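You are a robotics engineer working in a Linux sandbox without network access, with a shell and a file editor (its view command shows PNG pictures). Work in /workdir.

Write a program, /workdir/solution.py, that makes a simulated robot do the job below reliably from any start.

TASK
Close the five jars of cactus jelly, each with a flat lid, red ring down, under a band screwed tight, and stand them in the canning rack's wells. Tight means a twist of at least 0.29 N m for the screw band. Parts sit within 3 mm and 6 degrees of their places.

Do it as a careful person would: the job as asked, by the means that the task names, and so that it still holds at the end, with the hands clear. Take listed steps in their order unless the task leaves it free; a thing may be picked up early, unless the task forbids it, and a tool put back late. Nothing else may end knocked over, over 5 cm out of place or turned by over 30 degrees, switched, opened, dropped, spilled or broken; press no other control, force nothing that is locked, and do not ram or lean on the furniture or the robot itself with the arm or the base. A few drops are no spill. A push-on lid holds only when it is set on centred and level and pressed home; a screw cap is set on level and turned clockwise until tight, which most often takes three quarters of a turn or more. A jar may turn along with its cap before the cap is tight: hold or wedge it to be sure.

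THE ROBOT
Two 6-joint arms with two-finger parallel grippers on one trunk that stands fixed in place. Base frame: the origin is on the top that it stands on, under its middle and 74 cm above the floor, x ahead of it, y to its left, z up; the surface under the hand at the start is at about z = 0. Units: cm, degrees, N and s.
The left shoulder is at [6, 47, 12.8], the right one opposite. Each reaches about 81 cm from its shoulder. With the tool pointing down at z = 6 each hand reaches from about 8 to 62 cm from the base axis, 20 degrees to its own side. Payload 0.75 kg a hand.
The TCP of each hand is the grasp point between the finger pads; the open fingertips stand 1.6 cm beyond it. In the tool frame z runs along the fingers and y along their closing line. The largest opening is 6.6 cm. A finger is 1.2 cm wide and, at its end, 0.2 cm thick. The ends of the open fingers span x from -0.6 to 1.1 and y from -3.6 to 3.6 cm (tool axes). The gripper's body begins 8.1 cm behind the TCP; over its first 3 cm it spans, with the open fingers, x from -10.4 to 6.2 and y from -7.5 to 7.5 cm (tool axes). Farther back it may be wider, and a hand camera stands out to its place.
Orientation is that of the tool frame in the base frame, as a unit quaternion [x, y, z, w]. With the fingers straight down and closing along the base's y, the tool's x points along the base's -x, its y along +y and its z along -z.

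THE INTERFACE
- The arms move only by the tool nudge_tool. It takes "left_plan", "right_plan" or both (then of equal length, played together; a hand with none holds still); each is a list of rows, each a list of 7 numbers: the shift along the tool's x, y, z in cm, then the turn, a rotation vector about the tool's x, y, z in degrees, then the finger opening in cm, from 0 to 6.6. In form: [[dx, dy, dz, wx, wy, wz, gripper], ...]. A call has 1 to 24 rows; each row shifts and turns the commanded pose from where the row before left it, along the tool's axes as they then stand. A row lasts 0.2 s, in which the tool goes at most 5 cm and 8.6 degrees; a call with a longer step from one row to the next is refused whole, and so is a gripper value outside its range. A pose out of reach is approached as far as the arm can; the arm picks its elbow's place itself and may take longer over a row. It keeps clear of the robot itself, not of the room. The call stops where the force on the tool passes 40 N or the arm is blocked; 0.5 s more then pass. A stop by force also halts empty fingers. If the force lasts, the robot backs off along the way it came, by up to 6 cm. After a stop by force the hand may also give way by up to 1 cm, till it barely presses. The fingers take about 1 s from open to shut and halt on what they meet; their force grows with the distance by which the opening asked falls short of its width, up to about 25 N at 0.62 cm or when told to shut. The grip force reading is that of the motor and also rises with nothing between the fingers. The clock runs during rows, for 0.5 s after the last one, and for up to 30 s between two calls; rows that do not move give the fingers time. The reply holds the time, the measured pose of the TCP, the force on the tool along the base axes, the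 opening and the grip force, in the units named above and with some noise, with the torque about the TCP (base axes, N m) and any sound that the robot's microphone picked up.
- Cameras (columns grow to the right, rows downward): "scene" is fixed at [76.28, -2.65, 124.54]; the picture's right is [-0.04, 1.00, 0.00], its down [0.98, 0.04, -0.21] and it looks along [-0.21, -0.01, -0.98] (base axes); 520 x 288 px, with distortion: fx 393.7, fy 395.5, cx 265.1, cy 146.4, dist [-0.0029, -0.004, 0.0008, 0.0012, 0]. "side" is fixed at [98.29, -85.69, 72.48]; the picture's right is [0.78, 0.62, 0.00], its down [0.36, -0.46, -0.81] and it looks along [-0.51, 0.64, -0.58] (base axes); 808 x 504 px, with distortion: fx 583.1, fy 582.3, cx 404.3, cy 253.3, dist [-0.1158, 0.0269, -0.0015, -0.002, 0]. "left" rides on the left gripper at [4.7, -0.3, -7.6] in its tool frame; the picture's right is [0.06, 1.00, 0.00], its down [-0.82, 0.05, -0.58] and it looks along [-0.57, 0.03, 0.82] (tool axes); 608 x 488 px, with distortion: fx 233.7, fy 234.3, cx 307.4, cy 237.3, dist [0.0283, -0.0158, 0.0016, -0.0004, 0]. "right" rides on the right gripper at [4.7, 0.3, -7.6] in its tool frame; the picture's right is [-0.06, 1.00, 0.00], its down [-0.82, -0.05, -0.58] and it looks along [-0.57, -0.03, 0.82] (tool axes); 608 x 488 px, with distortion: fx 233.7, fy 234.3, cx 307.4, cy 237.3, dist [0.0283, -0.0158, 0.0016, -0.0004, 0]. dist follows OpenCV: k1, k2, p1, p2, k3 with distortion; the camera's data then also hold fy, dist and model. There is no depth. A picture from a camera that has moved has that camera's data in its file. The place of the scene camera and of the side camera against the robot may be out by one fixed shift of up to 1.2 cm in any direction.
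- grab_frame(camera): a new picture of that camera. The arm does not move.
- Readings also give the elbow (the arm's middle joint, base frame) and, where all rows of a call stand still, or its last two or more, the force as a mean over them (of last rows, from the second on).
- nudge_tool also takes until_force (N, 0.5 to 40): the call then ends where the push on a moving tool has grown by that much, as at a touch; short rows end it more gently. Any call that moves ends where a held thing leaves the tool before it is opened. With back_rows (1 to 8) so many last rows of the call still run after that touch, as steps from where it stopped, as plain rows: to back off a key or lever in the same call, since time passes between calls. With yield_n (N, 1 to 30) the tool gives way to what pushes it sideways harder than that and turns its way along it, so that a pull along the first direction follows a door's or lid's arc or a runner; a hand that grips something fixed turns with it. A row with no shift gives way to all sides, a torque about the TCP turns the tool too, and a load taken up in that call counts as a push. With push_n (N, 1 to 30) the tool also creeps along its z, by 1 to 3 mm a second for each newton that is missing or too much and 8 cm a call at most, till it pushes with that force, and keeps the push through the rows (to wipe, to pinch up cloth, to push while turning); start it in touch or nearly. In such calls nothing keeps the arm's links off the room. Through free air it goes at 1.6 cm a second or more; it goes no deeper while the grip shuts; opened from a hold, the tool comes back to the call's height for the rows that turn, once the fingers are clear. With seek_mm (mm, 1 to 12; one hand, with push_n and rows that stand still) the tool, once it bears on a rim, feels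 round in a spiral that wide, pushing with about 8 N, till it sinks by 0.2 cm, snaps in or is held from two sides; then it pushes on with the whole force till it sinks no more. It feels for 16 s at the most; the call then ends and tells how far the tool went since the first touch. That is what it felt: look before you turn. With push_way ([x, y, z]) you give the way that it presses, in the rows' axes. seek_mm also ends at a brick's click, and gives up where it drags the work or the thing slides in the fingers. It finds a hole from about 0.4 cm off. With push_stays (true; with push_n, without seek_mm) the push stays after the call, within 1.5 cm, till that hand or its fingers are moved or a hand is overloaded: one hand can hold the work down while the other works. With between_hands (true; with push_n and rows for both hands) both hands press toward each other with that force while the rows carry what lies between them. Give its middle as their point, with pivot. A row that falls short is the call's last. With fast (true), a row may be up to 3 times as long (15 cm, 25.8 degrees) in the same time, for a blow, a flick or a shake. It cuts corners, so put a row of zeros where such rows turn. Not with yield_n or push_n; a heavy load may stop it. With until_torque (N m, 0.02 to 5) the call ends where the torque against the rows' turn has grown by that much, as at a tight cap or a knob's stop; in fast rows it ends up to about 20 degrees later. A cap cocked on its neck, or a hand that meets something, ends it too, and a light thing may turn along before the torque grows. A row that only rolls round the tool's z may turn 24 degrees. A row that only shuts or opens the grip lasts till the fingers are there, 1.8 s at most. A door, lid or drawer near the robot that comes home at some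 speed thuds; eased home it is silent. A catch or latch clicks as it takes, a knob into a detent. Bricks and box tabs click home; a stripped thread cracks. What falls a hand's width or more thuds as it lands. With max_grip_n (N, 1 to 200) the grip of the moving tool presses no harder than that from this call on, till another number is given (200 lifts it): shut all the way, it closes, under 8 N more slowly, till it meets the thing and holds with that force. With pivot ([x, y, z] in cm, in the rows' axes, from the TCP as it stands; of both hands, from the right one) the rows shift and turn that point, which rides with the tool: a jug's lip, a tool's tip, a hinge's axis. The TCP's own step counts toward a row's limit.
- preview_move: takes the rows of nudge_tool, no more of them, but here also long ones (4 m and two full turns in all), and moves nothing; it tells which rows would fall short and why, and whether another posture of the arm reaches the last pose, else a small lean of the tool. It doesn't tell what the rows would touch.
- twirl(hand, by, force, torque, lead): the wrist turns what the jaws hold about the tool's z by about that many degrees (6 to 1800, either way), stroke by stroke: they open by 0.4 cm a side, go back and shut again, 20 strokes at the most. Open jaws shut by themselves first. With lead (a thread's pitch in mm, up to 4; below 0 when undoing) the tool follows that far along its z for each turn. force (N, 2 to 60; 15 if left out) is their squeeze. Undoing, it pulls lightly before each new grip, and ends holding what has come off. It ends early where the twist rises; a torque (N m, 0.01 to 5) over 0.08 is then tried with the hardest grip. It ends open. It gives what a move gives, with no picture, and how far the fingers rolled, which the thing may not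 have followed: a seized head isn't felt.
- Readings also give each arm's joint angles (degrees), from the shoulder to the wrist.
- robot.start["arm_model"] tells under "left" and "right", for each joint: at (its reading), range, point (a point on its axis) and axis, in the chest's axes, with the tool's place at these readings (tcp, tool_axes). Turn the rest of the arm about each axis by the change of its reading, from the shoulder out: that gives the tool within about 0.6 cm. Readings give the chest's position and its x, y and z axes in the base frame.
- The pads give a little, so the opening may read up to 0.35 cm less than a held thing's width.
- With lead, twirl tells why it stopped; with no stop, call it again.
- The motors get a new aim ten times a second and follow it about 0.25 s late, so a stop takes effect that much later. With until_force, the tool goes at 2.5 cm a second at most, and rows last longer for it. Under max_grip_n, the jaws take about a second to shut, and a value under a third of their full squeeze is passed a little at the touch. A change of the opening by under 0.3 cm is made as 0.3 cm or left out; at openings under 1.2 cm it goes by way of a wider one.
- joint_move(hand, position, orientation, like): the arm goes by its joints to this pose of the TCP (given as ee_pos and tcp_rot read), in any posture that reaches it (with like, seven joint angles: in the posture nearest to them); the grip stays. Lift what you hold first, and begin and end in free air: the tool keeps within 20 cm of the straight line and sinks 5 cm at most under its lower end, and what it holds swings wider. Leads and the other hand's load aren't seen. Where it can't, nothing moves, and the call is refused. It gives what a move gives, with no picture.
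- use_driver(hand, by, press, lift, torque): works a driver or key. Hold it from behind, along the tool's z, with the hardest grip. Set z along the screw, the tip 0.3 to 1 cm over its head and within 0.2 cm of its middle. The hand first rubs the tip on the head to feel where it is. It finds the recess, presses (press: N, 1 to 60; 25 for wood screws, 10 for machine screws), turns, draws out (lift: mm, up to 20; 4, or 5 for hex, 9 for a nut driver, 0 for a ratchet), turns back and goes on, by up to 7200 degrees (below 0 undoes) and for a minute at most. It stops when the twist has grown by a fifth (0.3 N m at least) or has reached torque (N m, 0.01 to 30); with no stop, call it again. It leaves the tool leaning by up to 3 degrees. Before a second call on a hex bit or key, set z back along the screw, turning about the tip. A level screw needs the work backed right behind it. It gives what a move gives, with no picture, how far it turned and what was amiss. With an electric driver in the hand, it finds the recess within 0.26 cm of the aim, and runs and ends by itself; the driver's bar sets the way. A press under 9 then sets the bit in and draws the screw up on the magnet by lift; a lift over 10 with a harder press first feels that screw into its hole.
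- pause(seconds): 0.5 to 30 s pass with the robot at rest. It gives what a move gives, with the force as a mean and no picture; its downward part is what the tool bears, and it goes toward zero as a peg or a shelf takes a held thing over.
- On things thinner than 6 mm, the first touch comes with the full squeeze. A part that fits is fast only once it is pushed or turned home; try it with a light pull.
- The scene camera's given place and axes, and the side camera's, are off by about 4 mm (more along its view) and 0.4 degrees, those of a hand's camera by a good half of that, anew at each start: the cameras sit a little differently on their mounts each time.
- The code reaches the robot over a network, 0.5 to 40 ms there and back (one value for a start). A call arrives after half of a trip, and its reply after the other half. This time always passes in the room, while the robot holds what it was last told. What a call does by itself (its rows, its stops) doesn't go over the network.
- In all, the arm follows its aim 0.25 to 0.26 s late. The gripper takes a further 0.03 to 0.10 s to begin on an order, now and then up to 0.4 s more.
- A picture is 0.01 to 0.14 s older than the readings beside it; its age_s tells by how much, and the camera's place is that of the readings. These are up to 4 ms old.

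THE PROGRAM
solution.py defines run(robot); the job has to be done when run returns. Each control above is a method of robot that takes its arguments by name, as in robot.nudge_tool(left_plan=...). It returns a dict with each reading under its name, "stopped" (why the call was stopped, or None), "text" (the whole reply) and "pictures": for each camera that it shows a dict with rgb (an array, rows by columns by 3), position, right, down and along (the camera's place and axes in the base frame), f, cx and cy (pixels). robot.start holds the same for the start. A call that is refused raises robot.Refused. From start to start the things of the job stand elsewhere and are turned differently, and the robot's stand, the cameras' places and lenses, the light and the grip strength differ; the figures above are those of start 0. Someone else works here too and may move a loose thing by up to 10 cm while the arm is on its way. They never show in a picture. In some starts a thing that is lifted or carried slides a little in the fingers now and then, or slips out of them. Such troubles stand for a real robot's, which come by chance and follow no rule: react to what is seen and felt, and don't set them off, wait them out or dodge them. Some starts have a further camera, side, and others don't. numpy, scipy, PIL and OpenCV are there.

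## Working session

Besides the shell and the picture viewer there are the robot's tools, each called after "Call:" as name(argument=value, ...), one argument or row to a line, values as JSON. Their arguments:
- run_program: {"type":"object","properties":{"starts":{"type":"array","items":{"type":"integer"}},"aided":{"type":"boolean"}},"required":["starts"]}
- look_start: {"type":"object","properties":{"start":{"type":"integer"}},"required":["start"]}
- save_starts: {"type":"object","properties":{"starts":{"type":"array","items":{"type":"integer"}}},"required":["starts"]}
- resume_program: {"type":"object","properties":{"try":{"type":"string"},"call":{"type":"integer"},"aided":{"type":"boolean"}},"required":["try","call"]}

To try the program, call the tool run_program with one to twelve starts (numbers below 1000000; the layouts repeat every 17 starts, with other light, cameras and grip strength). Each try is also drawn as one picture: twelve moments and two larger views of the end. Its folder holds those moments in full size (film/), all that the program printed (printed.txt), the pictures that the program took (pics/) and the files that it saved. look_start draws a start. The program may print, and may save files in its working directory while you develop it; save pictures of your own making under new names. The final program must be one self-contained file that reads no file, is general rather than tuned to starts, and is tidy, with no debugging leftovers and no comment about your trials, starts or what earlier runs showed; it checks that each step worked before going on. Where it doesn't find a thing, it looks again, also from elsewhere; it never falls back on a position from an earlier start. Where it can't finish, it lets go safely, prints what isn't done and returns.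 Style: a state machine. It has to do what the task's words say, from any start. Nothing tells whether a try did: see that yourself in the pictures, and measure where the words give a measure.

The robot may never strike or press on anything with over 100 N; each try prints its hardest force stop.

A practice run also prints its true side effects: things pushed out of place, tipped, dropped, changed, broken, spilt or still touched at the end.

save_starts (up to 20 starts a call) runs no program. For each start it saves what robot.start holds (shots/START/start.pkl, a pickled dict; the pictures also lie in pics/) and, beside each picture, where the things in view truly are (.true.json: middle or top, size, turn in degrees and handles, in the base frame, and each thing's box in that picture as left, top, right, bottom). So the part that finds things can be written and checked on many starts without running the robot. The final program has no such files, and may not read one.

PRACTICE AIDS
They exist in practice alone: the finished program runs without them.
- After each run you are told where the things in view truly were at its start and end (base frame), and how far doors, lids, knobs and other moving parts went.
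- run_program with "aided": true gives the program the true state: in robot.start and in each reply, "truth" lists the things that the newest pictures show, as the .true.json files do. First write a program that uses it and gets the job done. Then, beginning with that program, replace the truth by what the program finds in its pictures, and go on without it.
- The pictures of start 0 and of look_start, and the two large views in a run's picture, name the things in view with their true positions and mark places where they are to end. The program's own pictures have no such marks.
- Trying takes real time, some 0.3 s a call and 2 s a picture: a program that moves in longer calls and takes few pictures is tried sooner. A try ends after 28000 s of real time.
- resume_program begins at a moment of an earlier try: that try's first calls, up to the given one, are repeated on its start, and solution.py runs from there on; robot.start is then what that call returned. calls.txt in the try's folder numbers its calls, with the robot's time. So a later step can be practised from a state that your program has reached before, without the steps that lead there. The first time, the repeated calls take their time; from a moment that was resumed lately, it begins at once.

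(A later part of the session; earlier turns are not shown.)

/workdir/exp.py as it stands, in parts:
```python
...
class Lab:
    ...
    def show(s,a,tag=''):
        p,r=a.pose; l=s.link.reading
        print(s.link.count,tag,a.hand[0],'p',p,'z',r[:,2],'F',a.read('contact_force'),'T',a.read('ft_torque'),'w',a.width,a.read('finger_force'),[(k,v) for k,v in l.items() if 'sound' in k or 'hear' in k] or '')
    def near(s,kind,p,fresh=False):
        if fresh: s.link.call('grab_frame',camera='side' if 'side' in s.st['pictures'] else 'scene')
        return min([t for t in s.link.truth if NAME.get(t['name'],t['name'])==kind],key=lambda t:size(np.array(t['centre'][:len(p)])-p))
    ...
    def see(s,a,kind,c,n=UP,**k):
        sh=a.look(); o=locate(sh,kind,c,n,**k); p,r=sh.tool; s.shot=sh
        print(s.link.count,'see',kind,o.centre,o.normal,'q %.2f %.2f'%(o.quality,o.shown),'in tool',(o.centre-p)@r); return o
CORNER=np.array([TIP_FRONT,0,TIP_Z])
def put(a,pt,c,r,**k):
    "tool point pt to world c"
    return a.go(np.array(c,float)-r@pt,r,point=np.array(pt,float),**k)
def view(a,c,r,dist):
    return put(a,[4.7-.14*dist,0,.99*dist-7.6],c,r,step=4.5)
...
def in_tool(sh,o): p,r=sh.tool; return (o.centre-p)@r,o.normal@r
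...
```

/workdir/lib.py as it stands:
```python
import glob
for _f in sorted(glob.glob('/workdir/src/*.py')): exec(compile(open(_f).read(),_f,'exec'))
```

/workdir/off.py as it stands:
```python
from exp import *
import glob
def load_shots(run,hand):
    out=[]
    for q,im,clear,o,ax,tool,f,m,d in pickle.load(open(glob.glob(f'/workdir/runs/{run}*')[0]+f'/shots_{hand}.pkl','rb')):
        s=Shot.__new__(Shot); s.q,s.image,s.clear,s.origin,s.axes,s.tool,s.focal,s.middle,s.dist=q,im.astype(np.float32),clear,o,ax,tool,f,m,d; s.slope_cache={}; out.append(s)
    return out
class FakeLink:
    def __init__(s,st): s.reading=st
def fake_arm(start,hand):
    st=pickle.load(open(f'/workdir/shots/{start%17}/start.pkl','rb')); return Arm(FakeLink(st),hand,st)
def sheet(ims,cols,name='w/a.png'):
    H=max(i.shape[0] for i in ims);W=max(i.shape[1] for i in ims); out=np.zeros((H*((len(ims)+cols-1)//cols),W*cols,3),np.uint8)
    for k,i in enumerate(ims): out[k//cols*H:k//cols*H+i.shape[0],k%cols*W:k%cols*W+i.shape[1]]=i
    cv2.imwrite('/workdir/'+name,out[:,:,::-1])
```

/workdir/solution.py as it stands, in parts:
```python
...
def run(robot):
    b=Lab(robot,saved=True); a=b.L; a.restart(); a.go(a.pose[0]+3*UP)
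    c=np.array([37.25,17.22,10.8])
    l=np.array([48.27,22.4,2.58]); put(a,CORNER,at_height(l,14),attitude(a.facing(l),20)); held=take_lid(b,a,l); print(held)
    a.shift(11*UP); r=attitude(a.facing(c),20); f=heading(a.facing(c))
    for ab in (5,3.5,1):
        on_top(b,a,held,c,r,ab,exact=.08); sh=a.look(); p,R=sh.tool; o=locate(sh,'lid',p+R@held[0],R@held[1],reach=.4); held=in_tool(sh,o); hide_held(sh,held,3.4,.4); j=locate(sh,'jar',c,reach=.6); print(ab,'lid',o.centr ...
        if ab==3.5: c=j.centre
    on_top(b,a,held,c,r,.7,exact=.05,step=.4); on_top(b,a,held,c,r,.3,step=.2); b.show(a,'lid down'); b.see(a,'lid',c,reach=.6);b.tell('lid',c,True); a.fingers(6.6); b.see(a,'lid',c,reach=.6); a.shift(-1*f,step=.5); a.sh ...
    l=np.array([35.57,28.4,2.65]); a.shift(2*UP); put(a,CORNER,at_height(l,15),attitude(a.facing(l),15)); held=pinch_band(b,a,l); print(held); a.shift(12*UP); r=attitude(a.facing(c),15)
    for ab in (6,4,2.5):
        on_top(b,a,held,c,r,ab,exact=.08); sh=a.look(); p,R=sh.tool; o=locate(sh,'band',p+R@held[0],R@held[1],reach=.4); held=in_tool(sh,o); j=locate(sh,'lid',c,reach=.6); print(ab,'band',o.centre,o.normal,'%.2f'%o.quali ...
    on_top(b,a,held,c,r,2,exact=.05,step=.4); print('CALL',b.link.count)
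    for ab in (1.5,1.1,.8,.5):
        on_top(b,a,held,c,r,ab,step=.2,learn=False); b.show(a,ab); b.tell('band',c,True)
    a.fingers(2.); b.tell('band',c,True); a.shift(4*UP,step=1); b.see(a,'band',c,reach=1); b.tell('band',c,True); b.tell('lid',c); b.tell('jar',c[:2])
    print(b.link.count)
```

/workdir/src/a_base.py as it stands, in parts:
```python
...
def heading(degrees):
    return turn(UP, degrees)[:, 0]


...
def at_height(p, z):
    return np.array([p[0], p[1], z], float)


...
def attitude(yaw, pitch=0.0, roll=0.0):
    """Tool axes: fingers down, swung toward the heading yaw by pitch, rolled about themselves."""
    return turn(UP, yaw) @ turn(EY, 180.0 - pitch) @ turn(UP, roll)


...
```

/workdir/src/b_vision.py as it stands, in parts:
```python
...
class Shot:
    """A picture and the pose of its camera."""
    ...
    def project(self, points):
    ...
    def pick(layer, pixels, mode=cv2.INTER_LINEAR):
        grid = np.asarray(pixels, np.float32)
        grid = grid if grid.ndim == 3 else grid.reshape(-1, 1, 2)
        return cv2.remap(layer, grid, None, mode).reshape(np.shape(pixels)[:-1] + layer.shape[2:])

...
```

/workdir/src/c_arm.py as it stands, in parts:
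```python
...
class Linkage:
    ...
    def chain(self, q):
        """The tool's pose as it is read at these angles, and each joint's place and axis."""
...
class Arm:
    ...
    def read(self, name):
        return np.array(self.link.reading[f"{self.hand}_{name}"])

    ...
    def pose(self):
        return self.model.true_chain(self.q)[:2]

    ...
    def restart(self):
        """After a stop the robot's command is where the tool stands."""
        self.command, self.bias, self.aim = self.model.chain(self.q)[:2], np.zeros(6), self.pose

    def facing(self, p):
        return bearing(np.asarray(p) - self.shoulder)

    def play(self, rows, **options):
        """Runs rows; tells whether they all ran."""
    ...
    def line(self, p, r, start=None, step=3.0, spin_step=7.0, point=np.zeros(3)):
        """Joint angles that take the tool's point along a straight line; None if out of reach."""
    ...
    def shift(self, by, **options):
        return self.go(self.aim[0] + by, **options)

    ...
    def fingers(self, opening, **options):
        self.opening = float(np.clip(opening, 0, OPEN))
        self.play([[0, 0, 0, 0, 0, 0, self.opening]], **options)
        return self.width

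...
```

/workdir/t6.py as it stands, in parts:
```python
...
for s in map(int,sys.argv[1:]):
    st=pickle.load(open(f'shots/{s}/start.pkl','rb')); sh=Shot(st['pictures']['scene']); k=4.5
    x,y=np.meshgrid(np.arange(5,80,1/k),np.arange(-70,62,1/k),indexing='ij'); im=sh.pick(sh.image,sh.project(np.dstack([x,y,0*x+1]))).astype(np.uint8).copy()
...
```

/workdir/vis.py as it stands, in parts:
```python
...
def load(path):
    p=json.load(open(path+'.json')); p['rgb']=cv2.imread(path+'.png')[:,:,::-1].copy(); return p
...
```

Call:
resume_program(
  try="020_start0",
  call=50,
  aided=true,
)

```text
start 0: the program ran to its end; ended at 126 s after 89 calls; force stops 2, the hardest at 48 N; side effects: none; picture: runs/027_start0/film.png
truly, at the start (base frame, cm): canning rack middle [45.5, -4.0, 1.9], turned 92.0 degrees; jelly jar middle [60.8, -47.2, 5.8], turned -63.0 degrees; flat lid middle [59.2, 17.0, 2.4], turned 89.0 degrees; jelly jar middle [55.9, -27.6, 5.8], turned 163.0 degrees; flat lid middle [59.3, 27.4, 2.4], turned 89.0 degrees; jelly jar middle [45.8, -31.3, 5.8], turned 0.0 degrees; flat lid middle [59.4, 37.8, 2.4], turned 89.0 degrees; jelly jar middle [32.1, -56.2, 3.4], turned 2.0 degrees; flat lid middle [59.5, 48.2, 2.4], turned 89.0 degrees; jelly jar middle [35.0, -34.8, 5.8], turned -8.0 degrees; flat lid middle [48.2, 22.3, 2.4], turned 89.0 degrees; screw band middle [37.2, 17.2, 1.8], turned 89.0 degrees; screw band middle [35.6, 28.2, 1.8], turned -80.0 degrees; screw band middle [37.4, 38.0, 1.8], turned 89.0 degrees; screw band middle [32.9, 51.1, 1.5], turned 91.0 degrees; screw band middle [48.4, 44.2, 1.8], turned 45.0 degrees
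truly, at the end (base frame, cm): canning rack middle [45.5, -4.0, 1.9], turned 92.0 degrees; jelly jar middle [60.8, -47.2, 5.8], turned -63.0 degrees; flat lid middle [59.2, 17.0, 2.4], turned 90.0 degrees; jelly jar middle [55.9, -27.6, 5.8], turned 163.0 degrees; flat lid middle [59.3, 27.4, 2.4], turned 90.0 degrees; jelly jar middle [45.8, -31.3, 5.8], turned 0.0 degrees; flat lid middle [59.4, 37.8, 2.4], turned 90.0 degrees; jelly jar middle [32.1, -56.2, 3.4], turned 2.0 degrees; flat lid middle [59.5, 48.2, 2.4], turned 90.0 degrees; jelly jar middle [37.3, 17.1, 5.8], turned 46.0 degrees; flat lid middle [48.1, 22.1, 2.4], turned 86.0 degrees; screw band middle [48.1, 32.8, 1.8], turned 115.0 degrees; screw band middle [37.4, 16.8, 10.5], turned -88.0 degrees; screw band middle [37.4, 38.0, 1.8], turned 90.0 degrees; screw band middle [32.9, 51.1, 1.5], turned 91.0 degrees; screw band middle [48.4, 44.2, 1.8], turned 45.0 degrees
 the stop); the commanded pose is now the measured one {}
1 lid [38.4  16.92 14.04] [-0.07  0.03  1.  ] 0.19 jar [38.14 17.38 10.98] [0.03 0.02 1.  ] 0.35 0.62
  ! 29 stopped in row 1 (left hand): the force on the tool passed its limit at 48 N (the readings are from after the stop); the commanded pose is now the measured one {}
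30 lid down l p [36.96 18.4  12.1 ] z [ 0.32 -0.19 -0.93] F [-2.4  4.4 31.9] T [ 0.79 -0.59  0.19] w 6.09 7.3 
31 see lid [37.84 17.44 10.84] [ 0.01 -0.03  1.  ] q 0.28 0.93 in tool [-0.76 -0.08  1.66]
     T lid [48.1, 22.1, 2.4] yaw 86.0 tilt 0 
34 see lid [37.02 17.68 11.  ] [-0.01  0.01  1.  ] q 0.28 0.95 in tool [-2.12  0.48 -1.27]
37 see lid [37.58 17.   10.15] [-0.    0.03  1.  ] q 0.29 1.00 in tool [-2.71  0.2   3.58]
     T lid [48.1, 22.1, 2.4] yaw 86.0 tilt 0 
     T jar [37.3, 17.1, 5.8] yaw 45.0 tilt 0 
42 see band [35.58 28.35  2.78] [-0.    0.01  1.  ] q 0.74 1.00 in tool [0.72 0.22 5.71]
52 see band [35.51 28.31  2.87] [ 0.02 -0.    1.  ] q 0.78 0.73 in tool [0.25 3.25 1.11]
53 pinched l p [33.77 25.58  3.96] z [ 0.22 -0.13 -0.97] F [ 2.  -2.7  0.2] T [-0.09 -0.09  0.07] w 0.84 24.5 
55 see band [35.28 28.31  5.63] [ 0.01 -0.01  1.  ] q 0.80 0.58 in tool [0.4  3.21 1.12]
(array([0.4 , 3.21, 1.12]), array([-0.27, -0.  , -0.96]))
6 band [37.5  16.93 16.17] [ 0.   -0.01  1.  ] 0.59 lid [37.56 17.15 10.18] [-0.03  0.02  1.  ] 0.33 1.00
4 band [37.46 16.91 14.04] [0.   0.01 1.  ] 0.61 lid [37.42 17.23 10.42] [0.   0.01 1.  ] 0.29 0.94
2.5 band [37.45 16.89 12.75] [-0.  0.  1.] 0.76 lid [37.55 17.13 10.08] [-0.01  0.02  1.  ] 0.24 0.82
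CALL 76
77 1.5 l p [35.32 14.57 12.7 ] z [ 0.2  -0.18 -0.96] F [-1.3 -0.9  2.4] T [0.19 0.1  0.03] w 0.84 25.3 
     T band [37.4, 16.9, 10.9] yaw -89.0 tilt 6 
79 1.1 l p [35.38 14.46 12.59] z [ 0.2  -0.18 -0.96] F [-2.8  1.4  7.4] T [0.26 0.14 0.07] w 0.84 25.0 
     T band [37.4, 16.8, 10.9] yaw -88.0 tilt 8 
81 0.8 l p [35.42 14.3  12.63] z [ 0.2  -0.19 -0.96] F [-0.8 -0.9 13. ] T [0.33 0.14 0.13] w 0.84 25.0 
     T band [37.5, 16.6, 10.9] yaw -88.0 tilt 9 
83 0.5 l p [35.42 14.24 12.62] z [ 0.21 -0.2  -0.96] F [-0.6 -1.1 12.4] T [0.19 0.16 0.1 ] w 0.84 24.5 
     T band [37.5, 16.5, 11.0] yaw -89.0 tilt 9 
     T band [37.4, 16.8, 10.5] yaw -88.0 tilt 12 
88 see band [37.69 16.62 11.09] [ 0.05 -0.04  1.  ] q 0.29 0.85 in tool [1.06 3.31 4.64]
     T band [37.4, 16.8, 10.5] yaw -88.0 tilt 12 
     T lid [48.1, 22.1, 2.4] yaw 86.0 tilt 0 
     T jar [37.3, 17.1, 5.8] yaw 46.0 tilt 0 
89
```

```bash
cd /workdir && head -12 runs/027_start0/printed.txt | cut -c1-220; ls runs/027_start0/pics | grep png | tr '\n' ' '
```

```text
5 see lid [48.21 22.44  2.61] [-0.  0.  1.] q 0.84 1.00 in tool [-0.09  0.16  5.38]
13 see lid [48.2  22.43  2.58] [-0.    0.01  1.  ] q 0.71 0.95 in tool [-0.35 -0.5   2.31]
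14 lid closed l p [47.54 23.49  4.55] z [ 0.32 -0.17 -0.93] F [-8.  11.6 34.6] T [-1.83  2.17 -0.58] w 5.85 0.1 
16 see lid [48.19 22.88  6.26] [-0.    0.03  1.  ] q 0.18 0.93 in tool [-2.68  0.67 -1.12]
(array([-2.68,  0.67, -1.12]), array([-0.28,  0.04, -0.96]))
5 lid [36.33 17.37 16.01] [ 0.03 -0.01  1.  ] 0.21 jar [37.28 17.29 10.79] [0.01 0.01 1.  ] 0.89 0.68
3.5 lid [37.43 17.02 14.27] [0.01 0.02 1.  ] 0.17 jar [37.3  17.29 10.75] [0.   0.01 1.  ] 0.78 0.62
  ! 26 stopped in row 1 (left hand): the force on the tool passed its limit at 43 N (the readings are from after the stop); the commanded pose is now the measured one {}
1 lid [38.4  16.92 14.04] [-0.07  0.03  1.  ] 0.19 jar [38.14 17.38 10.98] [0.03 0.02 1.  ] 0.35 0.62
  ! 29 stopped in row 1 (left hand): the force on the tool passed its limit at 48 N (the readings are from after the stop); the commanded pose is now the measured one {}
30 lid down l p [36.96 18.4  12.1 ] z [ 0.32 -0.19 -0.93] F [-2.4  4.4 31.9] T [ 0.79 -0.59  0.19] w 6.09 7.3 
31 see lid [37.84 17.44 10.84] [ 0.01 -0.03  1.  ] q 0.28 0.93 in tool [-0.76 -0.08  1.66]
060_left.png 066_left.png 075_left.png 078_left.png 085_left.png 087_left.png 091_left.png 096_left.png 097_side.png 099_left.png 102_left.png 103_side.png 108_left.png 119_left.png 123_left.png 128_left.png 136_left.png 139_left.png 148_side.png 151_side.png 153_side.png 155_side.png 157_side.png 160_left.png 161_side.png 
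```

```bash
cd /workdir && cat > t8.py <<'EOF'
from off import *
ims=[]
for s in range(17):
    st=pickle.load(open(f'shots/{s}/start.pkl','rb')); sh=Shot(st['pictures']['scene']); k=4.6
    x,y=np.meshgrid(np.arange(18,76,1/k),np.arange(-26,56,1/k),indexing='ij')
    im=sh.pick(sh.image,sh.project(np.dstack([x,y,0*x+1])),cv2.INTER_CUBIC).clip(0,255).astype(np.uint8).copy()
    P=lambda x,y:(int((y+26)*k),int((x-18)*k))
    cv2.circle(im,P(6,-47),int(70*k),(255,0,0),1); cv2.circle(im,P(6,47),int(54*k),(0,0,255),1)
    cv2.putText(im,str(s),(3,14),0,.5,(0,255,0),2); ims.append(im)
sheet(ims,4)
EOF
python3 t8.py
```

```text
(no output)
```

View /workdir/w/a.png

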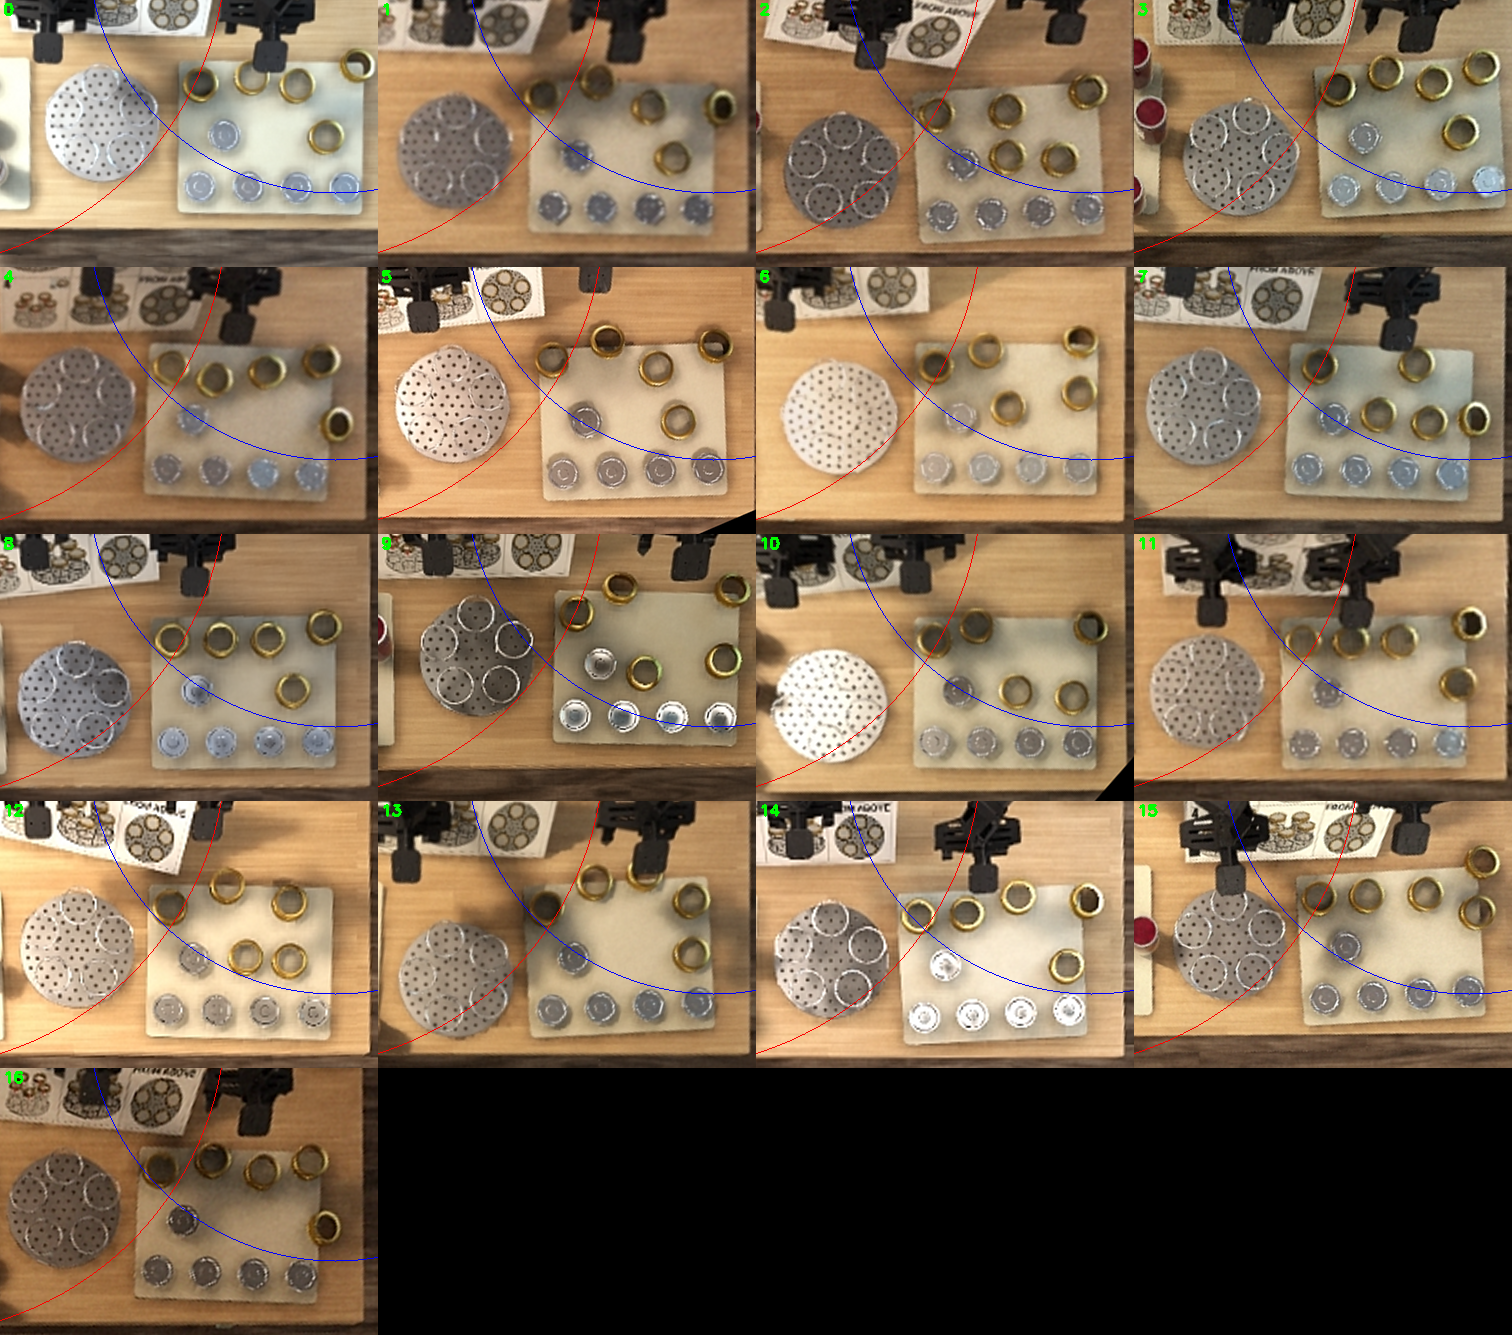

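```bash
cd /workdir && cat > t9.py <<'EOF'
from off import *
ims=[]
for s in (0,2,4,7,11,12,14,15,16):
    st=pickle.load(open(f'shots/{s}/start.pkl','rb'))
    if 'side' not in st['pictures']: continue
    sh=Shot(st['pictures']['side']); print(s,sh.origin,sh.image.shape); c=sh.project([25,-5,12]).astype(int)
    x0,y0=max(c[0]-150,0),max(c[1]-120,0); im=cv2.resize(sh.image[y0:y0+240,x0:x0+300].astype(np.uint8),None,fx=1.6,fy=1.6,interpolation=cv2.INTER_CUBIC)
    cv2.putText(im,f'{s} {x0},{y0}',(3,14),0,.5,(0,255,0),2); ims.append(im)
sheet(ims,3)
EOF
python3 t9.py
```

```text
0 [ 98.29 -85.69  72.48] (504, 808, 3)
2 [110.17  45.25  90.38] (504, 808, 3)
4 [ 85.01  44.58 106.22] (504, 808, 3)
7 [97.91 55.03 91.89] (504, 808, 3)
11 [126.66  93.53 149.2 ] (504, 808, 3)
12 [ 90.46 -77.52  78.16] (504, 808, 3)
14 [ 93.37 -76.38 127.77] (504, 808, 3)
15 [ 98.66  70.9  131.33] (504, 808, 3)
16 [114.91 -96.7  108.15] (504, 808, 3)
```

View /workdir/w/a.png

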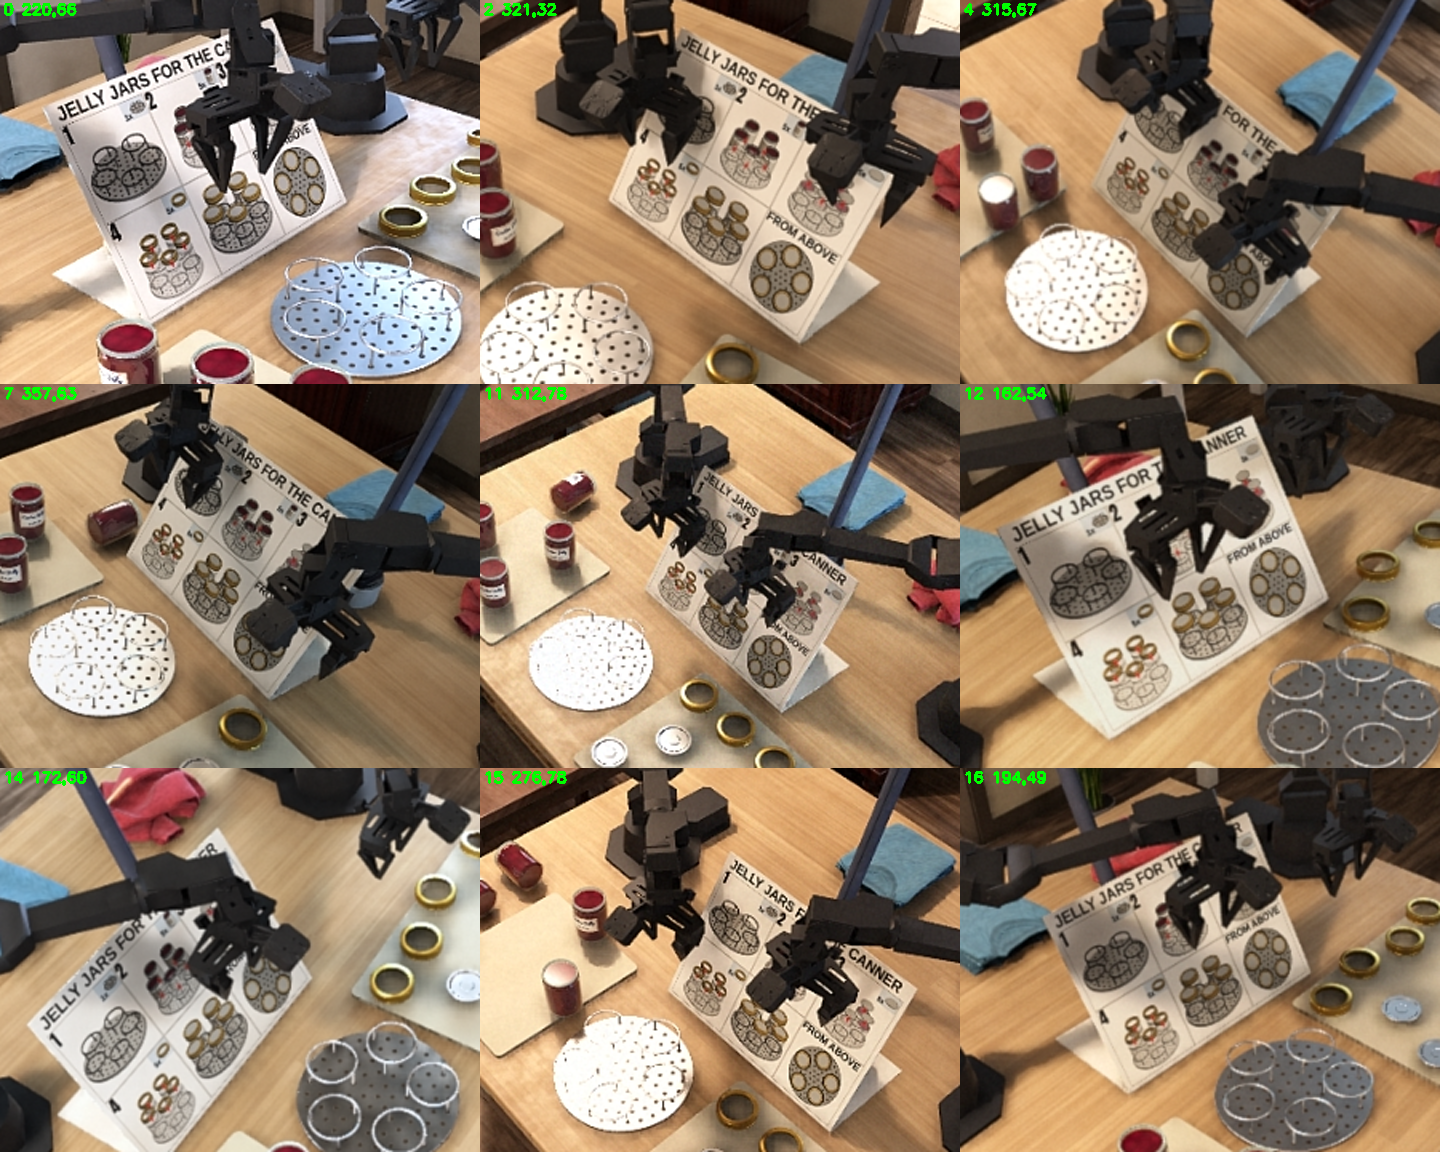

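```bash
cd /workdir && cat > t9.py <<'EOF'
from off import *
for s,o,pts in ((0,(220,66),[(141,325),(346,203),(44,103),(277,15)]),(12,(162,54),[(148,351),(366,217),(35,137),(295,33)]),(16,(194,49),[(168,323),(351,202),(84,141),(293,43)]),(15,(276,78),[(190,205),(360,353),(250,85),(435,222)])):
    st=pickle.load(open(f'shots/{s}/start.pkl','rb')); sh=Shot(st['pictures']['side']); px=np.array(pts)/1.6+o
    def corners(x):
        a=np.array([x[0],x[1],0]); u=heading(x[2]+90); v=UP*np.cos(x[5]*RADIAN)-heading(x[2])*np.sin(x[5]*RADIAN)
        return np.array([a,a+x[3]*u,a+x[4]*v,a+x[3]*u+x[4]*v])
    r=least_squares(lambda x:(sh.project(corners(x))-px).ravel(),[28,-20,0,35,25,20]); print(s,r.x,r.cost,corners(r.x).round(0).tolist())
a=fake_arm(0,'right')
for c,p in (((38,16,8),58),((38,16,8),45),((42,11,8),58),((42,11,8),45),((44,14,8),58),((34,5,7),58)):
    r=attitude(a.facing(c),p); q=a.line(np.array(c)-r@CORNER,r,step=8,spin_step=20)[-1]; print(c,p,q,a.model.chain(q)[2][[2,4]].round(0).tolist())
print(a.model.limits)
EOF
python3 t9.py
```

```text
0 [ 23.31 -23.2   -2.7   42.21  30.3   27.71] 0.08906261358406478 [[23.0, -23.0, 0.0], [25.0, 19.0, 0.0], [9.0, -23.0, 27.0], [11.0, 20.0, 27.0]]
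12 [ 24.43 -27.45 -14.52  41.58  30.49  29.38] 2.8790085434010284 [[24.0, -27.0, 0.0], [35.0, 13.0, 0.0], [10.0, -24.0, 27.0], [20.0, 17.0, 27.0]]
16 [ 26.66 -25.56  -6.81  42.13  30.46  27.94] 3.2539271204138016 [[27.0, -26.0, 0.0], [32.0, 16.0, 0.0], [12.0, -24.0, 27.0], [17.0, 18.0, 27.0]]
15 [ 27.18 -16.13   0.99  43.53  26.88  31.43] 5.756311762028779 [[27.0, -16.0, 0.0], [26.0, 27.0, 0.0], [13.0, -16.0, 23.0], [12.0, 27.0, 23.0]]
(38, 16, 8) 58 [63.07 42.46 70.19  0.    9.39 -0.05] [[17.0, -25.0, 31.0], [30.0, -0.0, 19.0]]
(38, 16, 8) 45 [63.07 46.73 54.48  0.   33.82 -0.05] [[18.0, -24.0, 29.0], [31.0, 2.0, 23.0]]
(42, 11, 8) 58 [58.17 37.89 78.76  0.    5.39 -0.05] [[18.0, -27.0, 33.0], [32.0, -5.0, 19.0]]
(42, 11, 8) 45 [58.17 40.92 65.3   0.   28.82 -0.05] [[19.0, -26.0, 32.0], [34.0, -2.0, 23.0]]
(44, 14, 8) 58 [58.08 44.98 65.4   0.   11.66 -0.05] [[19.0, -25.0, 30.0], [34.0, -2.0, 19.0]]
(34, 5, 7) 58 [ 61.7   24.32 105.78  -0.    -8.06  -0.05] [[14.0, -31.0, 38.0], [25.0, -11.0, 18.0]]
[[-175.  175.]
 [-104.   70.]
 [   2.  178.]
 [-175.  175.]
 [-105.  126.]
 [-175.  175.]]
```

```bash
cd /workdir && sed -i 's/l=np.array(\[48.27,22.4,2.58\])/l=np.array([59.3,27.5,2.58])/; s/l=np.array(\[35.57,28.4,2.65\])/l=np.array([37.4,38.2,2.65])/' solution.py
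```

```text
(no output)
```

Call:
resume_program(
  try="020_start0",
  call=50,
  aided=true,
)

```text
start 0: the program ran to its end; ended at 126 s after 93 calls; force stops 0; side effects: none; picture: runs/028_start0/film.png
truly, at the start (base frame, cm): canning rack middle [45.5, -4.0, 1.9], turned 92.0 degrees; jelly jar middle [60.8, -47.2, 5.8], turned -63.0 degrees; flat lid middle [59.2, 17.0, 2.4], turned 89.0 degrees; jelly jar middle [55.9, -27.6, 5.8], turned 163.0 degrees; flat lid middle [59.3, 27.4, 2.4], turned 89.0 degrees; jelly jar middle [45.8, -31.3, 5.8], turned 0.0 degrees; flat lid middle [59.4, 37.8, 2.4], turned 89.0 degrees; jelly jar middle [32.1, -56.2, 3.4], turned 2.0 degrees; flat lid middle [59.5, 48.2, 2.4], turned 89.0 degrees; jelly jar middle [35.0, -34.8, 5.8], turned -8.0 degrees; flat lid middle [48.2, 22.3, 2.4], turned 89.0 degrees; screw band middle [37.2, 17.2, 1.8], turned 89.0 degrees; screw band middle [35.6, 28.2, 1.8], turned -80.0 degrees; screw band middle [37.4, 38.0, 1.8], turned 89.0 degrees; screw band middle [32.9, 51.1, 1.5], turned 91.0 degrees; screw band middle [48.4, 44.2, 1.8], turned 45.0 degrees
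truly, at the end (base frame, cm): canning rack middle [45.5, -4.0, 1.9], turned 92.0 degrees; jelly jar middle [60.8, -47.2, 5.8], turned -63.0 degrees; flat lid middle [59.2, 17.0, 2.4], turned 89.0 degrees; jelly jar middle [55.9, -27.6, 5.8], turned 163.0 degrees; flat lid middle [60.0, 26.9, 2.4], turned 92.0 degrees; jelly jar middle [45.8, -31.3, 5.8], turned 0.0 degrees; flat lid middle [59.4, 37.8, 2.4], turned 89.0 degrees; jelly jar middle [32.1, -56.2, 3.4], turned 2.0 degrees; flat lid middle [59.5, 48.2, 2.4], turned 89.0 degrees; jelly jar middle [37.4, 16.8, 5.8], turned 45.0 degrees; flat lid middle [48.2, 22.3, 2.4], turned 89.0 degrees; screw band middle [48.0, 32.8, 1.8], turned 115.0 degrees; screw band middle [35.6, 28.2, 1.8], turned -80.0 degrees; screw band middle [37.4, 16.8, 10.8], turned 60.0 degrees; screw band middle [32.9, 51.1, 1.5], turned 91.0 degrees; screw band middle [48.4, 44.2, 1.8], turned 45.0 degrees
array([-0.36, -0.02, -0.93]))
5 lid [37.48 17.2  15.81] [-0.01  0.01  1.  ] 0.16 jar [37.27 17.33 10.77] [0.01 0.01 1.  ] 0.95 0.60
3.5 lid [37.41 17.07 14.9 ] [-0.01  0.01  1.  ] 0.16 jar [37.25 17.34 10.79] [0.01 0.   1.  ] 0.88 0.57
1 lid [37.18 17.16 11.32] [ 0.01 -0.02  1.  ] 0.20 jar [37.27 17.32 10.82] [-0. -0.  1.] 0.78 0.14
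38 lid down l p [36.32 18.85 12.46] z [ 0.24 -0.26 -0.93] F [-0.6 -1.2  2.9] T [0.09 0.08 0.05] w 5.85 0.1 
39 see lid [37.46 17.19 10.27] [-0.02  0.    1.  ] q 0.28 0.96 in tool [-1.11 -0.25  2.8 ]
     T lid [48.2, 22.3, 2.4] yaw 89.0 tilt 0 
42 see lid [37.49 17.14 10.26] [-0.02  0.    1.  ] q 0.27 0.99 in tool [-1.17 -0.25  2.77]
45 see lid [37.42 17.17 10.33] [-0.02  0.02  1.  ] q 0.35 1.00 in tool [-0.47 -0.15  7.12]
     T lid [48.2, 22.3, 2.4] yaw 89.0 tilt 0 
     T jar [37.3, 17.2, 5.8] yaw 47.0 tilt 0 
50 see band [37.36 38.15  2.8 ] [0.01 0.01 1.  ] q 0.88 1.00 in tool [1.06 0.13 5.7 ]
60 see band [37.33 38.12  2.84] [ 0.01 -0.    1.  ] q 0.73 0.74 in tool [0.38 3.21 1.12]
61 pinched l p [36.57 34.98  4.  ] z [ 0.25 -0.07 -0.97] F [ 2.5 -1.9  1.4] T [0.01 0.11 0.01] w 0.81 25.4 
63 see band [37.2  38.18  5.9 ] [ 0.   -0.01  1.  ] q 0.78 0.58 in tool [0.35 3.22 1.13]
(array([0.35, 3.22, 1.13]), array([-0.26, -0.01, -0.97]))
6 band [37.32 17.12 16.39] [-0.01 -0.01  1.  ] 0.58 lid [37.45 17.21 10.21] [-0.02  0.01  1.  ] 0.34 1.00
4 band [37.23 17.24 14.19] [ 0.01 -0.    1.  ] 0.76 lid [37.29 17.23 10.58] [ 0.01 -0.01  1.  ] 0.24 0.88
2.5 band [37.38 17.06 12.86] [0.   0.01 1.  ] 0.71 lid [37.41 17.28 10.26] [ 0.   -0.04  1.  ] 0.26 0.82
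CALL 80
81 1.5 l p [35.21 14.59 12.89] z [ 0.18 -0.19 -0.97] F [ 1.8 -1.6  2.7] T [ 0.06  0.07 -0.06] w 0.78 25.1 
     T band [37.4, 16.8, 11.0] yaw 60.0 tilt 4 
83 1.1 l p [35.25 14.56 12.84] z [ 0.18 -0.19 -0.96] F [ 1.1 -3.8  4.9] T [0.12 0.04 0.08] w 0.78 25.3 
     T band [37.4, 16.7, 11.0] yaw 60.0 tilt 4 
85 0.8 l p [35.38 14.51 12.64] z [ 0.19 -0.2  -0.96] F [ 1.4 -2.9  7.4] T [0.05 0.06 0.09] w 0.78 25.0 
     T band [37.5, 16.8, 11.0] yaw 61.0 tilt 6 
87 0.5 l p [35.46 14.53 12.51] z [ 0.19 -0.2  -0.96] F [-0.2 -1.   8.1] T [-0.02 -0.03  0.08] w 0.78 24.8 
     T band [37.5, 16.8, 11.0] yaw 61.0 tilt 6 
     T band [37.4, 16.8, 10.8] yaw 60.0 tilt 0 
92 see band [37.42 16.9  11.8 ] [0.01 0.   1.  ] q 0.63 0.82 in tool [0.91 3.2  4.09]
     T band [37.4, 16.8, 10.8] yaw 60.0 tilt 0 
     T lid [48.2, 22.3, 2.4] yaw 89.0 tilt 0 
     T jar [37.4, 16.8, 5.8] yaw 45.0 tilt 0 
93
```

```bash
cd /workdir && head -22 runs/028_start0/printed.txt | cut -c1-220; ls runs/028_start0/pics | grep png | tr '\n' ' '
```

```text
5 see lid [59.25 27.54  2.48] [-0.    0.01  1.  ] q 0.77 1.00 in tool [-0.02  0.24  5.45]
13 see lid [59.34 27.33  2.5 ] [-0.01  0.01  1.  ] q 0.58 0.98 in tool [-1.33  0.13  1.26]
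14 lid closed l p [57.87 27.82  3.2 ] z [ 0.32 -0.12 -0.94] F [-9.6  2.2  0.5] T [-0.1  -0.09  0.1 ] w 5.85 0.0 
16 see lid [58.73 26.85  4.56] [ 0.02 -0.03  1.  ] q 0.20 0.88 in tool [-0.71 -0.6   1.78]
(array([-0.71, -0.6 ,  1.78]), array([-0.36, -0.02, -0.93]))
5 lid [37.48 17.2  15.81] [-0.01  0.01  1.  ] 0.16 jar [37.27 17.33 10.77] [0.01 0.01 1.  ] 0.95 0.60
3.5 lid [37.41 17.07 14.9 ] [-0.01  0.01  1.  ] 0.16 jar [37.25 17.34 10.79] [0.01 0.   1.  ] 0.88 0.57
1 lid [37.18 17.16 11.32] [ 0.01 -0.02  1.  ] 0.20 jar [37.27 17.32 10.82] [-0. -0.  1.] 0.78 0.14
38 lid down l p [36.32 18.85 12.46] z [ 0.24 -0.26 -0.93] F [-0.6 -1.2  2.9] T [0.09 0.08 0.05] w 5.85 0.1 
39 see lid [37.46 17.19 10.27] [-0.02  0.    1.  ] q 0.28 0.96 in tool [-1.11 -0.25  2.8 ]
     T lid [48.2, 22.3, 2.4] yaw 89.0 tilt 0 
42 see lid [37.49 17.14 10.26] [-0.02  0.    1.  ] q 0.27 0.99 in tool [-1.17 -0.25  2.77]
45 see lid [37.42 17.17 10.33] [-0.02  0.02  1.  ] q 0.35 1.00 in tool [-0.47 -0.15  7.12]
     T lid [48.2, 22.3, 2.4] yaw 89.0 tilt 0 
     T jar [37.3, 17.2, 5.8] yaw 47.0 tilt 0 
50 see band [37.36 38.15  2.8 ] [0.01 0.01 1.  ] q 0.88 1.00 in tool [1.06 0.13 5.7 ]
60 see band [37.33 38.12  2.84] [ 0.01 -0.    1.  ] q 0.73 0.74 in tool [0.38 3.21 1.12]
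61 pinched l p [36.57 34.98  4.  ] z [ 0.25 -0.07 -0.97] F [ 2.5 -1.9  1.4] T [0.01 0.11 0.01] w 0.81 25.4 
63 see band [37.2  38.18  5.9 ] [ 0.   -0.01  1.  ] q 0.78 0.58 in tool [0.35 3.22 1.13]
(array([0.35, 3.22, 1.13]), array([-0.26, -0.01, -0.97]))
6 band [37.32 17.12 16.39] [-0.01 -0.01  1.  ] 0.58 lid [37.45 17.21 10.21] [-0.02  0.01  1.  ] 0.34 1.00
4 band [37.23 17.24 14.19] [ 0.01 -0.    1.  ] 0.76 lid [37.29 17.23 10.58] [ 0.01 -0.01  1.  ] 0.24 0.88
061_left.png 067_left.png 076_left.png 079_left.png 088_left.png 096_left.png 100_left.png 105_left.png 106_side.png 108_left.png 112_left.png 113_side.png 118_left.png 129_left.png 132_left.png 138_left.png 146_left.png 148_left.png 154_side.png 156_side.png 158_side.png 160_side.png 162_side.png 165_left.png 166_side.png 
```

```bash
cd /workdir && cat >> exp.py <<'EOF'
def take_lid(b,a,c,pitch=20,off=.5):
    yaw=a.facing(c); r=attitude(yaw,pitch); f=heading(yaw)
    put(a,CORNER,at_height(c,6)-1.5*f,r); c=b.see(a,'lid',c,reach=2.5).centre
    g=c-off*f-.6*UP
    put(a,CORNER,g-1.2*f,r,step=1.5,exact=.07); put(a,CORNER,g,r,step=.4,exact=.1); b.see(a,'lid',c,reach=.6)
    a.fingers(5.7); b.show(a,'lid closed'); a.shift(3*UP,step=1); o=b.see(a,'lid',c+3*UP,reach=1,lean=10); assert a.width>6; return in_tool(b.shot,o)
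EOF
```

```text
(no output)
```

Call:
resume_program(
  try="020_start0",
  call=50,
  aided=true,
)

```text
start 0: the program ran to its end; ended at 124 s after 90 calls; force stops 0; side effects: none; picture: runs/029_start0/film.png
truly, at the start (base frame, cm): canning rack middle [45.5, -4.0, 1.9], turned 92.0 degrees; jelly jar middle [60.8, -47.2, 5.8], turned -63.0 degrees; flat lid middle [59.2, 17.0, 2.4], turned 89.0 degrees; jelly jar middle [55.9, -27.6, 5.8], turned 163.0 degrees; flat lid middle [59.3, 27.4, 2.4], turned 89.0 degrees; jelly jar middle [45.8, -31.3, 5.8], turned 0.0 degrees; flat lid middle [59.4, 37.8, 2.4], turned 89.0 degrees; jelly jar middle [32.1, -56.2, 3.4], turned 2.0 degrees; flat lid middle [59.5, 48.2, 2.4], turned 89.0 degrees; jelly jar middle [35.0, -34.8, 5.8], turned -8.0 degrees; flat lid middle [48.2, 22.3, 2.4], turned 89.0 degrees; screw band middle [37.2, 17.2, 1.8], turned 89.0 degrees; screw band middle [35.6, 28.2, 1.8], turned -80.0 degrees; screw band middle [37.4, 38.0, 1.8], turned 89.0 degrees; screw band middle [32.9, 51.1, 1.5], turned 91.0 degrees; screw band middle [48.4, 44.2, 1.8], turned 45.0 degrees
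truly, at the end (base frame, cm): canning rack middle [45.5, -4.0, 1.9], turned 92.0 degrees; jelly jar middle [60.8, -47.2, 5.8], turned -63.0 degrees; flat lid middle [59.2, 17.0, 2.4], turned 89.0 degrees; jelly jar middle [55.9, -27.6, 5.8], turned 163.0 degrees; flat lid middle [36.8, 17.1, 10.6], turned 64.0 degrees; jelly jar middle [45.8, -31.3, 5.8], turned 0.0 degrees; flat lid middle [59.4, 37.8, 2.4], turned 89.0 degrees; jelly jar middle [32.1, -56.2, 3.4], turned 2.0 degrees; flat lid middle [59.5, 48.2, 2.4], turned 89.0 degrees; jelly jar middle [36.8, 17.1, 5.8], turned 47.0 degrees; flat lid middle [48.2, 22.3, 2.4], turned 89.0 degrees; screw band middle [48.0, 32.8, 1.8], turned 115.0 degrees; screw band middle [35.6, 28.2, 1.8], turned -80.0 degrees; screw band middle [36.8, 17.1, 10.8], turned 57.0 degrees; screw band middle [32.9, 51.1, 1.5], turned 91.0 degrees; screw band middle [48.4, 44.2, 1.8], turned 45.0 degrees
19]
(array([-0.88,  0.  ,  1.19]), array([-0.32,  0.  , -0.95]))
5 lid [37.2  17.17 15.81] [ 0.01 -0.01  1.  ] 0.74 jar [37.27 17.3  10.77] [0.01 0.   1.  ] 0.95 0.57
3.5 lid [37.14 17.15 14.35] [0. 0. 1.] 0.70 jar [37.29 17.32 10.74] [ 0.01 -0.    1.  ] 0.94 0.49
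1 lid [37.2  17.25 11.8 ] [ 0.01 -0.    1.  ] 0.70 jar [37.28 17.33 10.85] [0. 0. 1.] 0.82 0.17
34 lid down l p [36.4  18.25 11.99] z [ 0.24 -0.23 -0.94] F [-2.1  2.   6.2] T [0.12 0.04 0.03] w 6.36 24.7 
35 see lid [37.22 17.33 11.21] [-0.  0.  1.] q 0.72 0.94 in tool [-0.91  0.    1.21]
     T lid [37.2, 17.2, 10.9] yaw 64.0 tilt 0 
38 see lid [37.27 17.3  10.93] [-0.  0.  1.] q 0.63 0.95 in tool [-0.82  0.01  1.47]
41 see lid [37.25 17.3  10.94] [ 0. -0.  1.] q 0.84 1.00 in tool [-0.52  0.11  5.4 ]
     T lid [37.2, 17.2, 10.6] yaw 64.0 tilt 0 
     T jar [37.3, 17.2, 5.8] yaw 47.0 tilt 0 
46 see band [37.35 38.15  2.76] [0.01 0.01 1.  ] q 0.89 1.00 in tool [1.01 0.23 5.51]
52 see band [37.33 38.12  2.84] [ 0.01 -0.01  1.  ] q 0.72 0.74 in tool [0.3  3.21 1.06]
53 pinched l p [36.6  34.92  3.94] z [ 0.25 -0.07 -0.97] F [ 0.9 -1.9  1. ] T [0.01 0.06 0.04] w 0.81 25.1 
55 see band [37.43 38.05  5.91] [ 0.02 -0.04  1.  ] q 0.65 0.57 in tool [0.35 3.24 1.17]
(array([0.35, 3.24, 1.17]), array([-0.3 , -0.04, -0.95]))
6 band [37.08 17.28 17.05] [-0.01  0.01  1.  ] 0.78 lid [37.21 17.32 10.94] [ 0. -0.  1.] 0.50 1.00
4 band [37.17 17.27 15.06] [-0.    0.02  1.  ] 0.81 lid [37.24 17.29 10.97] [ 0. -0.  1.] 0.53 0.95
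2.5 band [37.23 17.13 13.58] [-0.    0.01  1.  ] 0.72 lid [37.28 17.3  10.91] [-0.01 -0.01  1.  ] 0.44 0.81
CALL 77
78 1.5 l p [35.05 14.95 13.6 ] z [ 0.17 -0.2  -0.97] F [-0.1 -0.5  3.1] T [0.06 0.08 0.07] w 0.81 25.2 
     T band [37.1, 17.1, 11.6] yaw 61.0 tilt 0 
80 1.1 l p [35.09 14.94 13.23] z [ 0.17 -0.2  -0.96] F [-0.3 -1.   4.3] T [0.12 0.07 0.1 ] w 0.78 25.0 
     T band [37.2, 17.1, 11.4] yaw 61.0 tilt 4 
82 0.8 l p [35.   15.01 12.87] z [ 0.17 -0.2  -0.97] F [ 0.3 -1.3  2.6] T [0.08 0.1  0.07] w 0.78 24.5 
     T band [37.1, 17.2, 11.1] yaw 60.0 tilt 5 
84 0.5 l p [35.05 14.96 12.79] z [ 0.17 -0.2  -0.96] F [-0.9  0.5  7. ] T [0.14 0.09 0.1 ] w 0.78 25.5 
     T band [37.1, 17.2, 11.0] yaw 61.0 tilt 6 
     T band [36.8, 17.1, 10.8] yaw 57.0 tilt 0 
89 see band [36.8  17.2  11.86] [ 0.01 -0.    1.  ] q 0.76 0.87 in tool [1.43 3.   4.79]
     T band [36.8, 17.1, 10.8] yaw 57.0 tilt 0 
     T lid [36.8, 17.1, 10.6] yaw 64.0 tilt 0 
     T jar [36.8, 17.1, 5.8] yaw 47.0 tilt 0 
90
```

```bash
cd /workdir && head -9 runs/029_start0/printed.txt | cut -c1-220; ls runs/029_start0/pics | grep png | tr '\n' ' '
```

```text
5 see lid [59.26 27.54  2.47] [-0.    0.01  1.  ] q 0.75 1.00 in tool [-0.    0.24  5.47]
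11 see lid [59.29 27.46  2.55] [-0.01  0.    1.  ] q 0.63 0.95 in tool [-0.87  0.04  1.2 ]
12 lid closed l p [58.17 27.87  3.31] z [ 0.31 -0.11 -0.94] F [0.6 0.3 1.3] T [ 0.01  0.12 -0.08] w 6.36 24.3 
14 see lid [59.16 27.37  4.99] [-0.01  0.    1.  ] q 0.70 0.93 in tool [-0.88  0.    1.19]
(array([-0.88,  0.  ,  1.19]), array([-0.32,  0.  , -0.95]))
5 lid [37.2  17.17 15.81] [ 0.01 -0.01  1.  ] 0.74 jar [37.27 17.3  10.77] [0.01 0.   1.  ] 0.95 0.57
3.5 lid [37.14 17.15 14.35] [0. 0. 1.] 0.70 jar [37.29 17.32 10.74] [ 0.01 -0.    1.  ] 0.94 0.49
1 lid [37.2  17.25 11.8 ] [ 0.01 -0.    1.  ] 0.70 jar [37.28 17.33 10.85] [0. 0. 1.] 0.82 0.17
34 lid down l p [36.4  18.25 11.99] z [ 0.24 -0.23 -0.94] F [-2.1  2.   6.2] T [0.12 0.04 0.03] w 6.36 24.7 
061_left.png 067_left.png 073_left.png 077_left.png 084_left.png 091_left.png 096_left.png 101_left.png 102_side.png 104_left.png 108_left.png 109_side.png 113_left.png 120_left.png 124_left.png 130_left.png 134_left.png 142_left.png 151_side.png 153_side.png 155_side.png 157_side.png 159_side.png 162_left.png 163_side.png 
```

```bash
cd /workdir && cat > solution.py <<'EOF'
import sys; sys.path.insert(0,'/workdir')
from exp import *
def run(robot):
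    b=Lab(robot,saved=True); a=b.L; a.opening=6.2; a.go(a.pose[0]+2*UP)
    c=np.array([36.8,17.2,11.8]); yaw=a.facing(c); TIP=np.array([0,0,TIP_Z])
    view(a,c,attitude(yaw,0),15); c=b.see(a,'band',c,reach=1).centre
    for roll in (-80,-160): put(a,TIP,c+4*UP,attitude(yaw,0,roll)); print(a.q)
    r=a.aim[1]; c=b.see(a,'band',c,reach=1).centre
    put(a,TIP,c+.6*UP,r,exact=.05); print('CALL',b.link.count)
    def say(tag):
        p,R=a.pose; t=b.near('band',c,True); j=b.near('jar',c[:2]); l=b.near('lid',c)
        print(tag,'tip',p+R@TIP-c,'q7 %.0f'%a.q[5],'F',a.read('contact_force'),'T',a.read('ft_torque'),'band',t['centre'],t['yaw'],t['tilt'],'lid',l['yaw'],'jar',j['centre'],j['yaw'],j['tilt'],[(k,v) for k,v in b.link.reading.items() if 'sound' in k or 'hear' in k] or '')
    for d in np.arange(0,-3,-.4):
        put(a,TIP,c+d*UP,r,step=.3,learn=False); say('%.1f'%d)
        if a.read('contact_force')[2]>22: break
    for k in range(13):
        a.play([[0,0,0,0,0,12,6.2]]*2); say(k)
    a.restart(); a.go(a.pose[0]+4*UP); say('up'); print(b.link.reading['text'])
EOF
```

```text
(no output)
```

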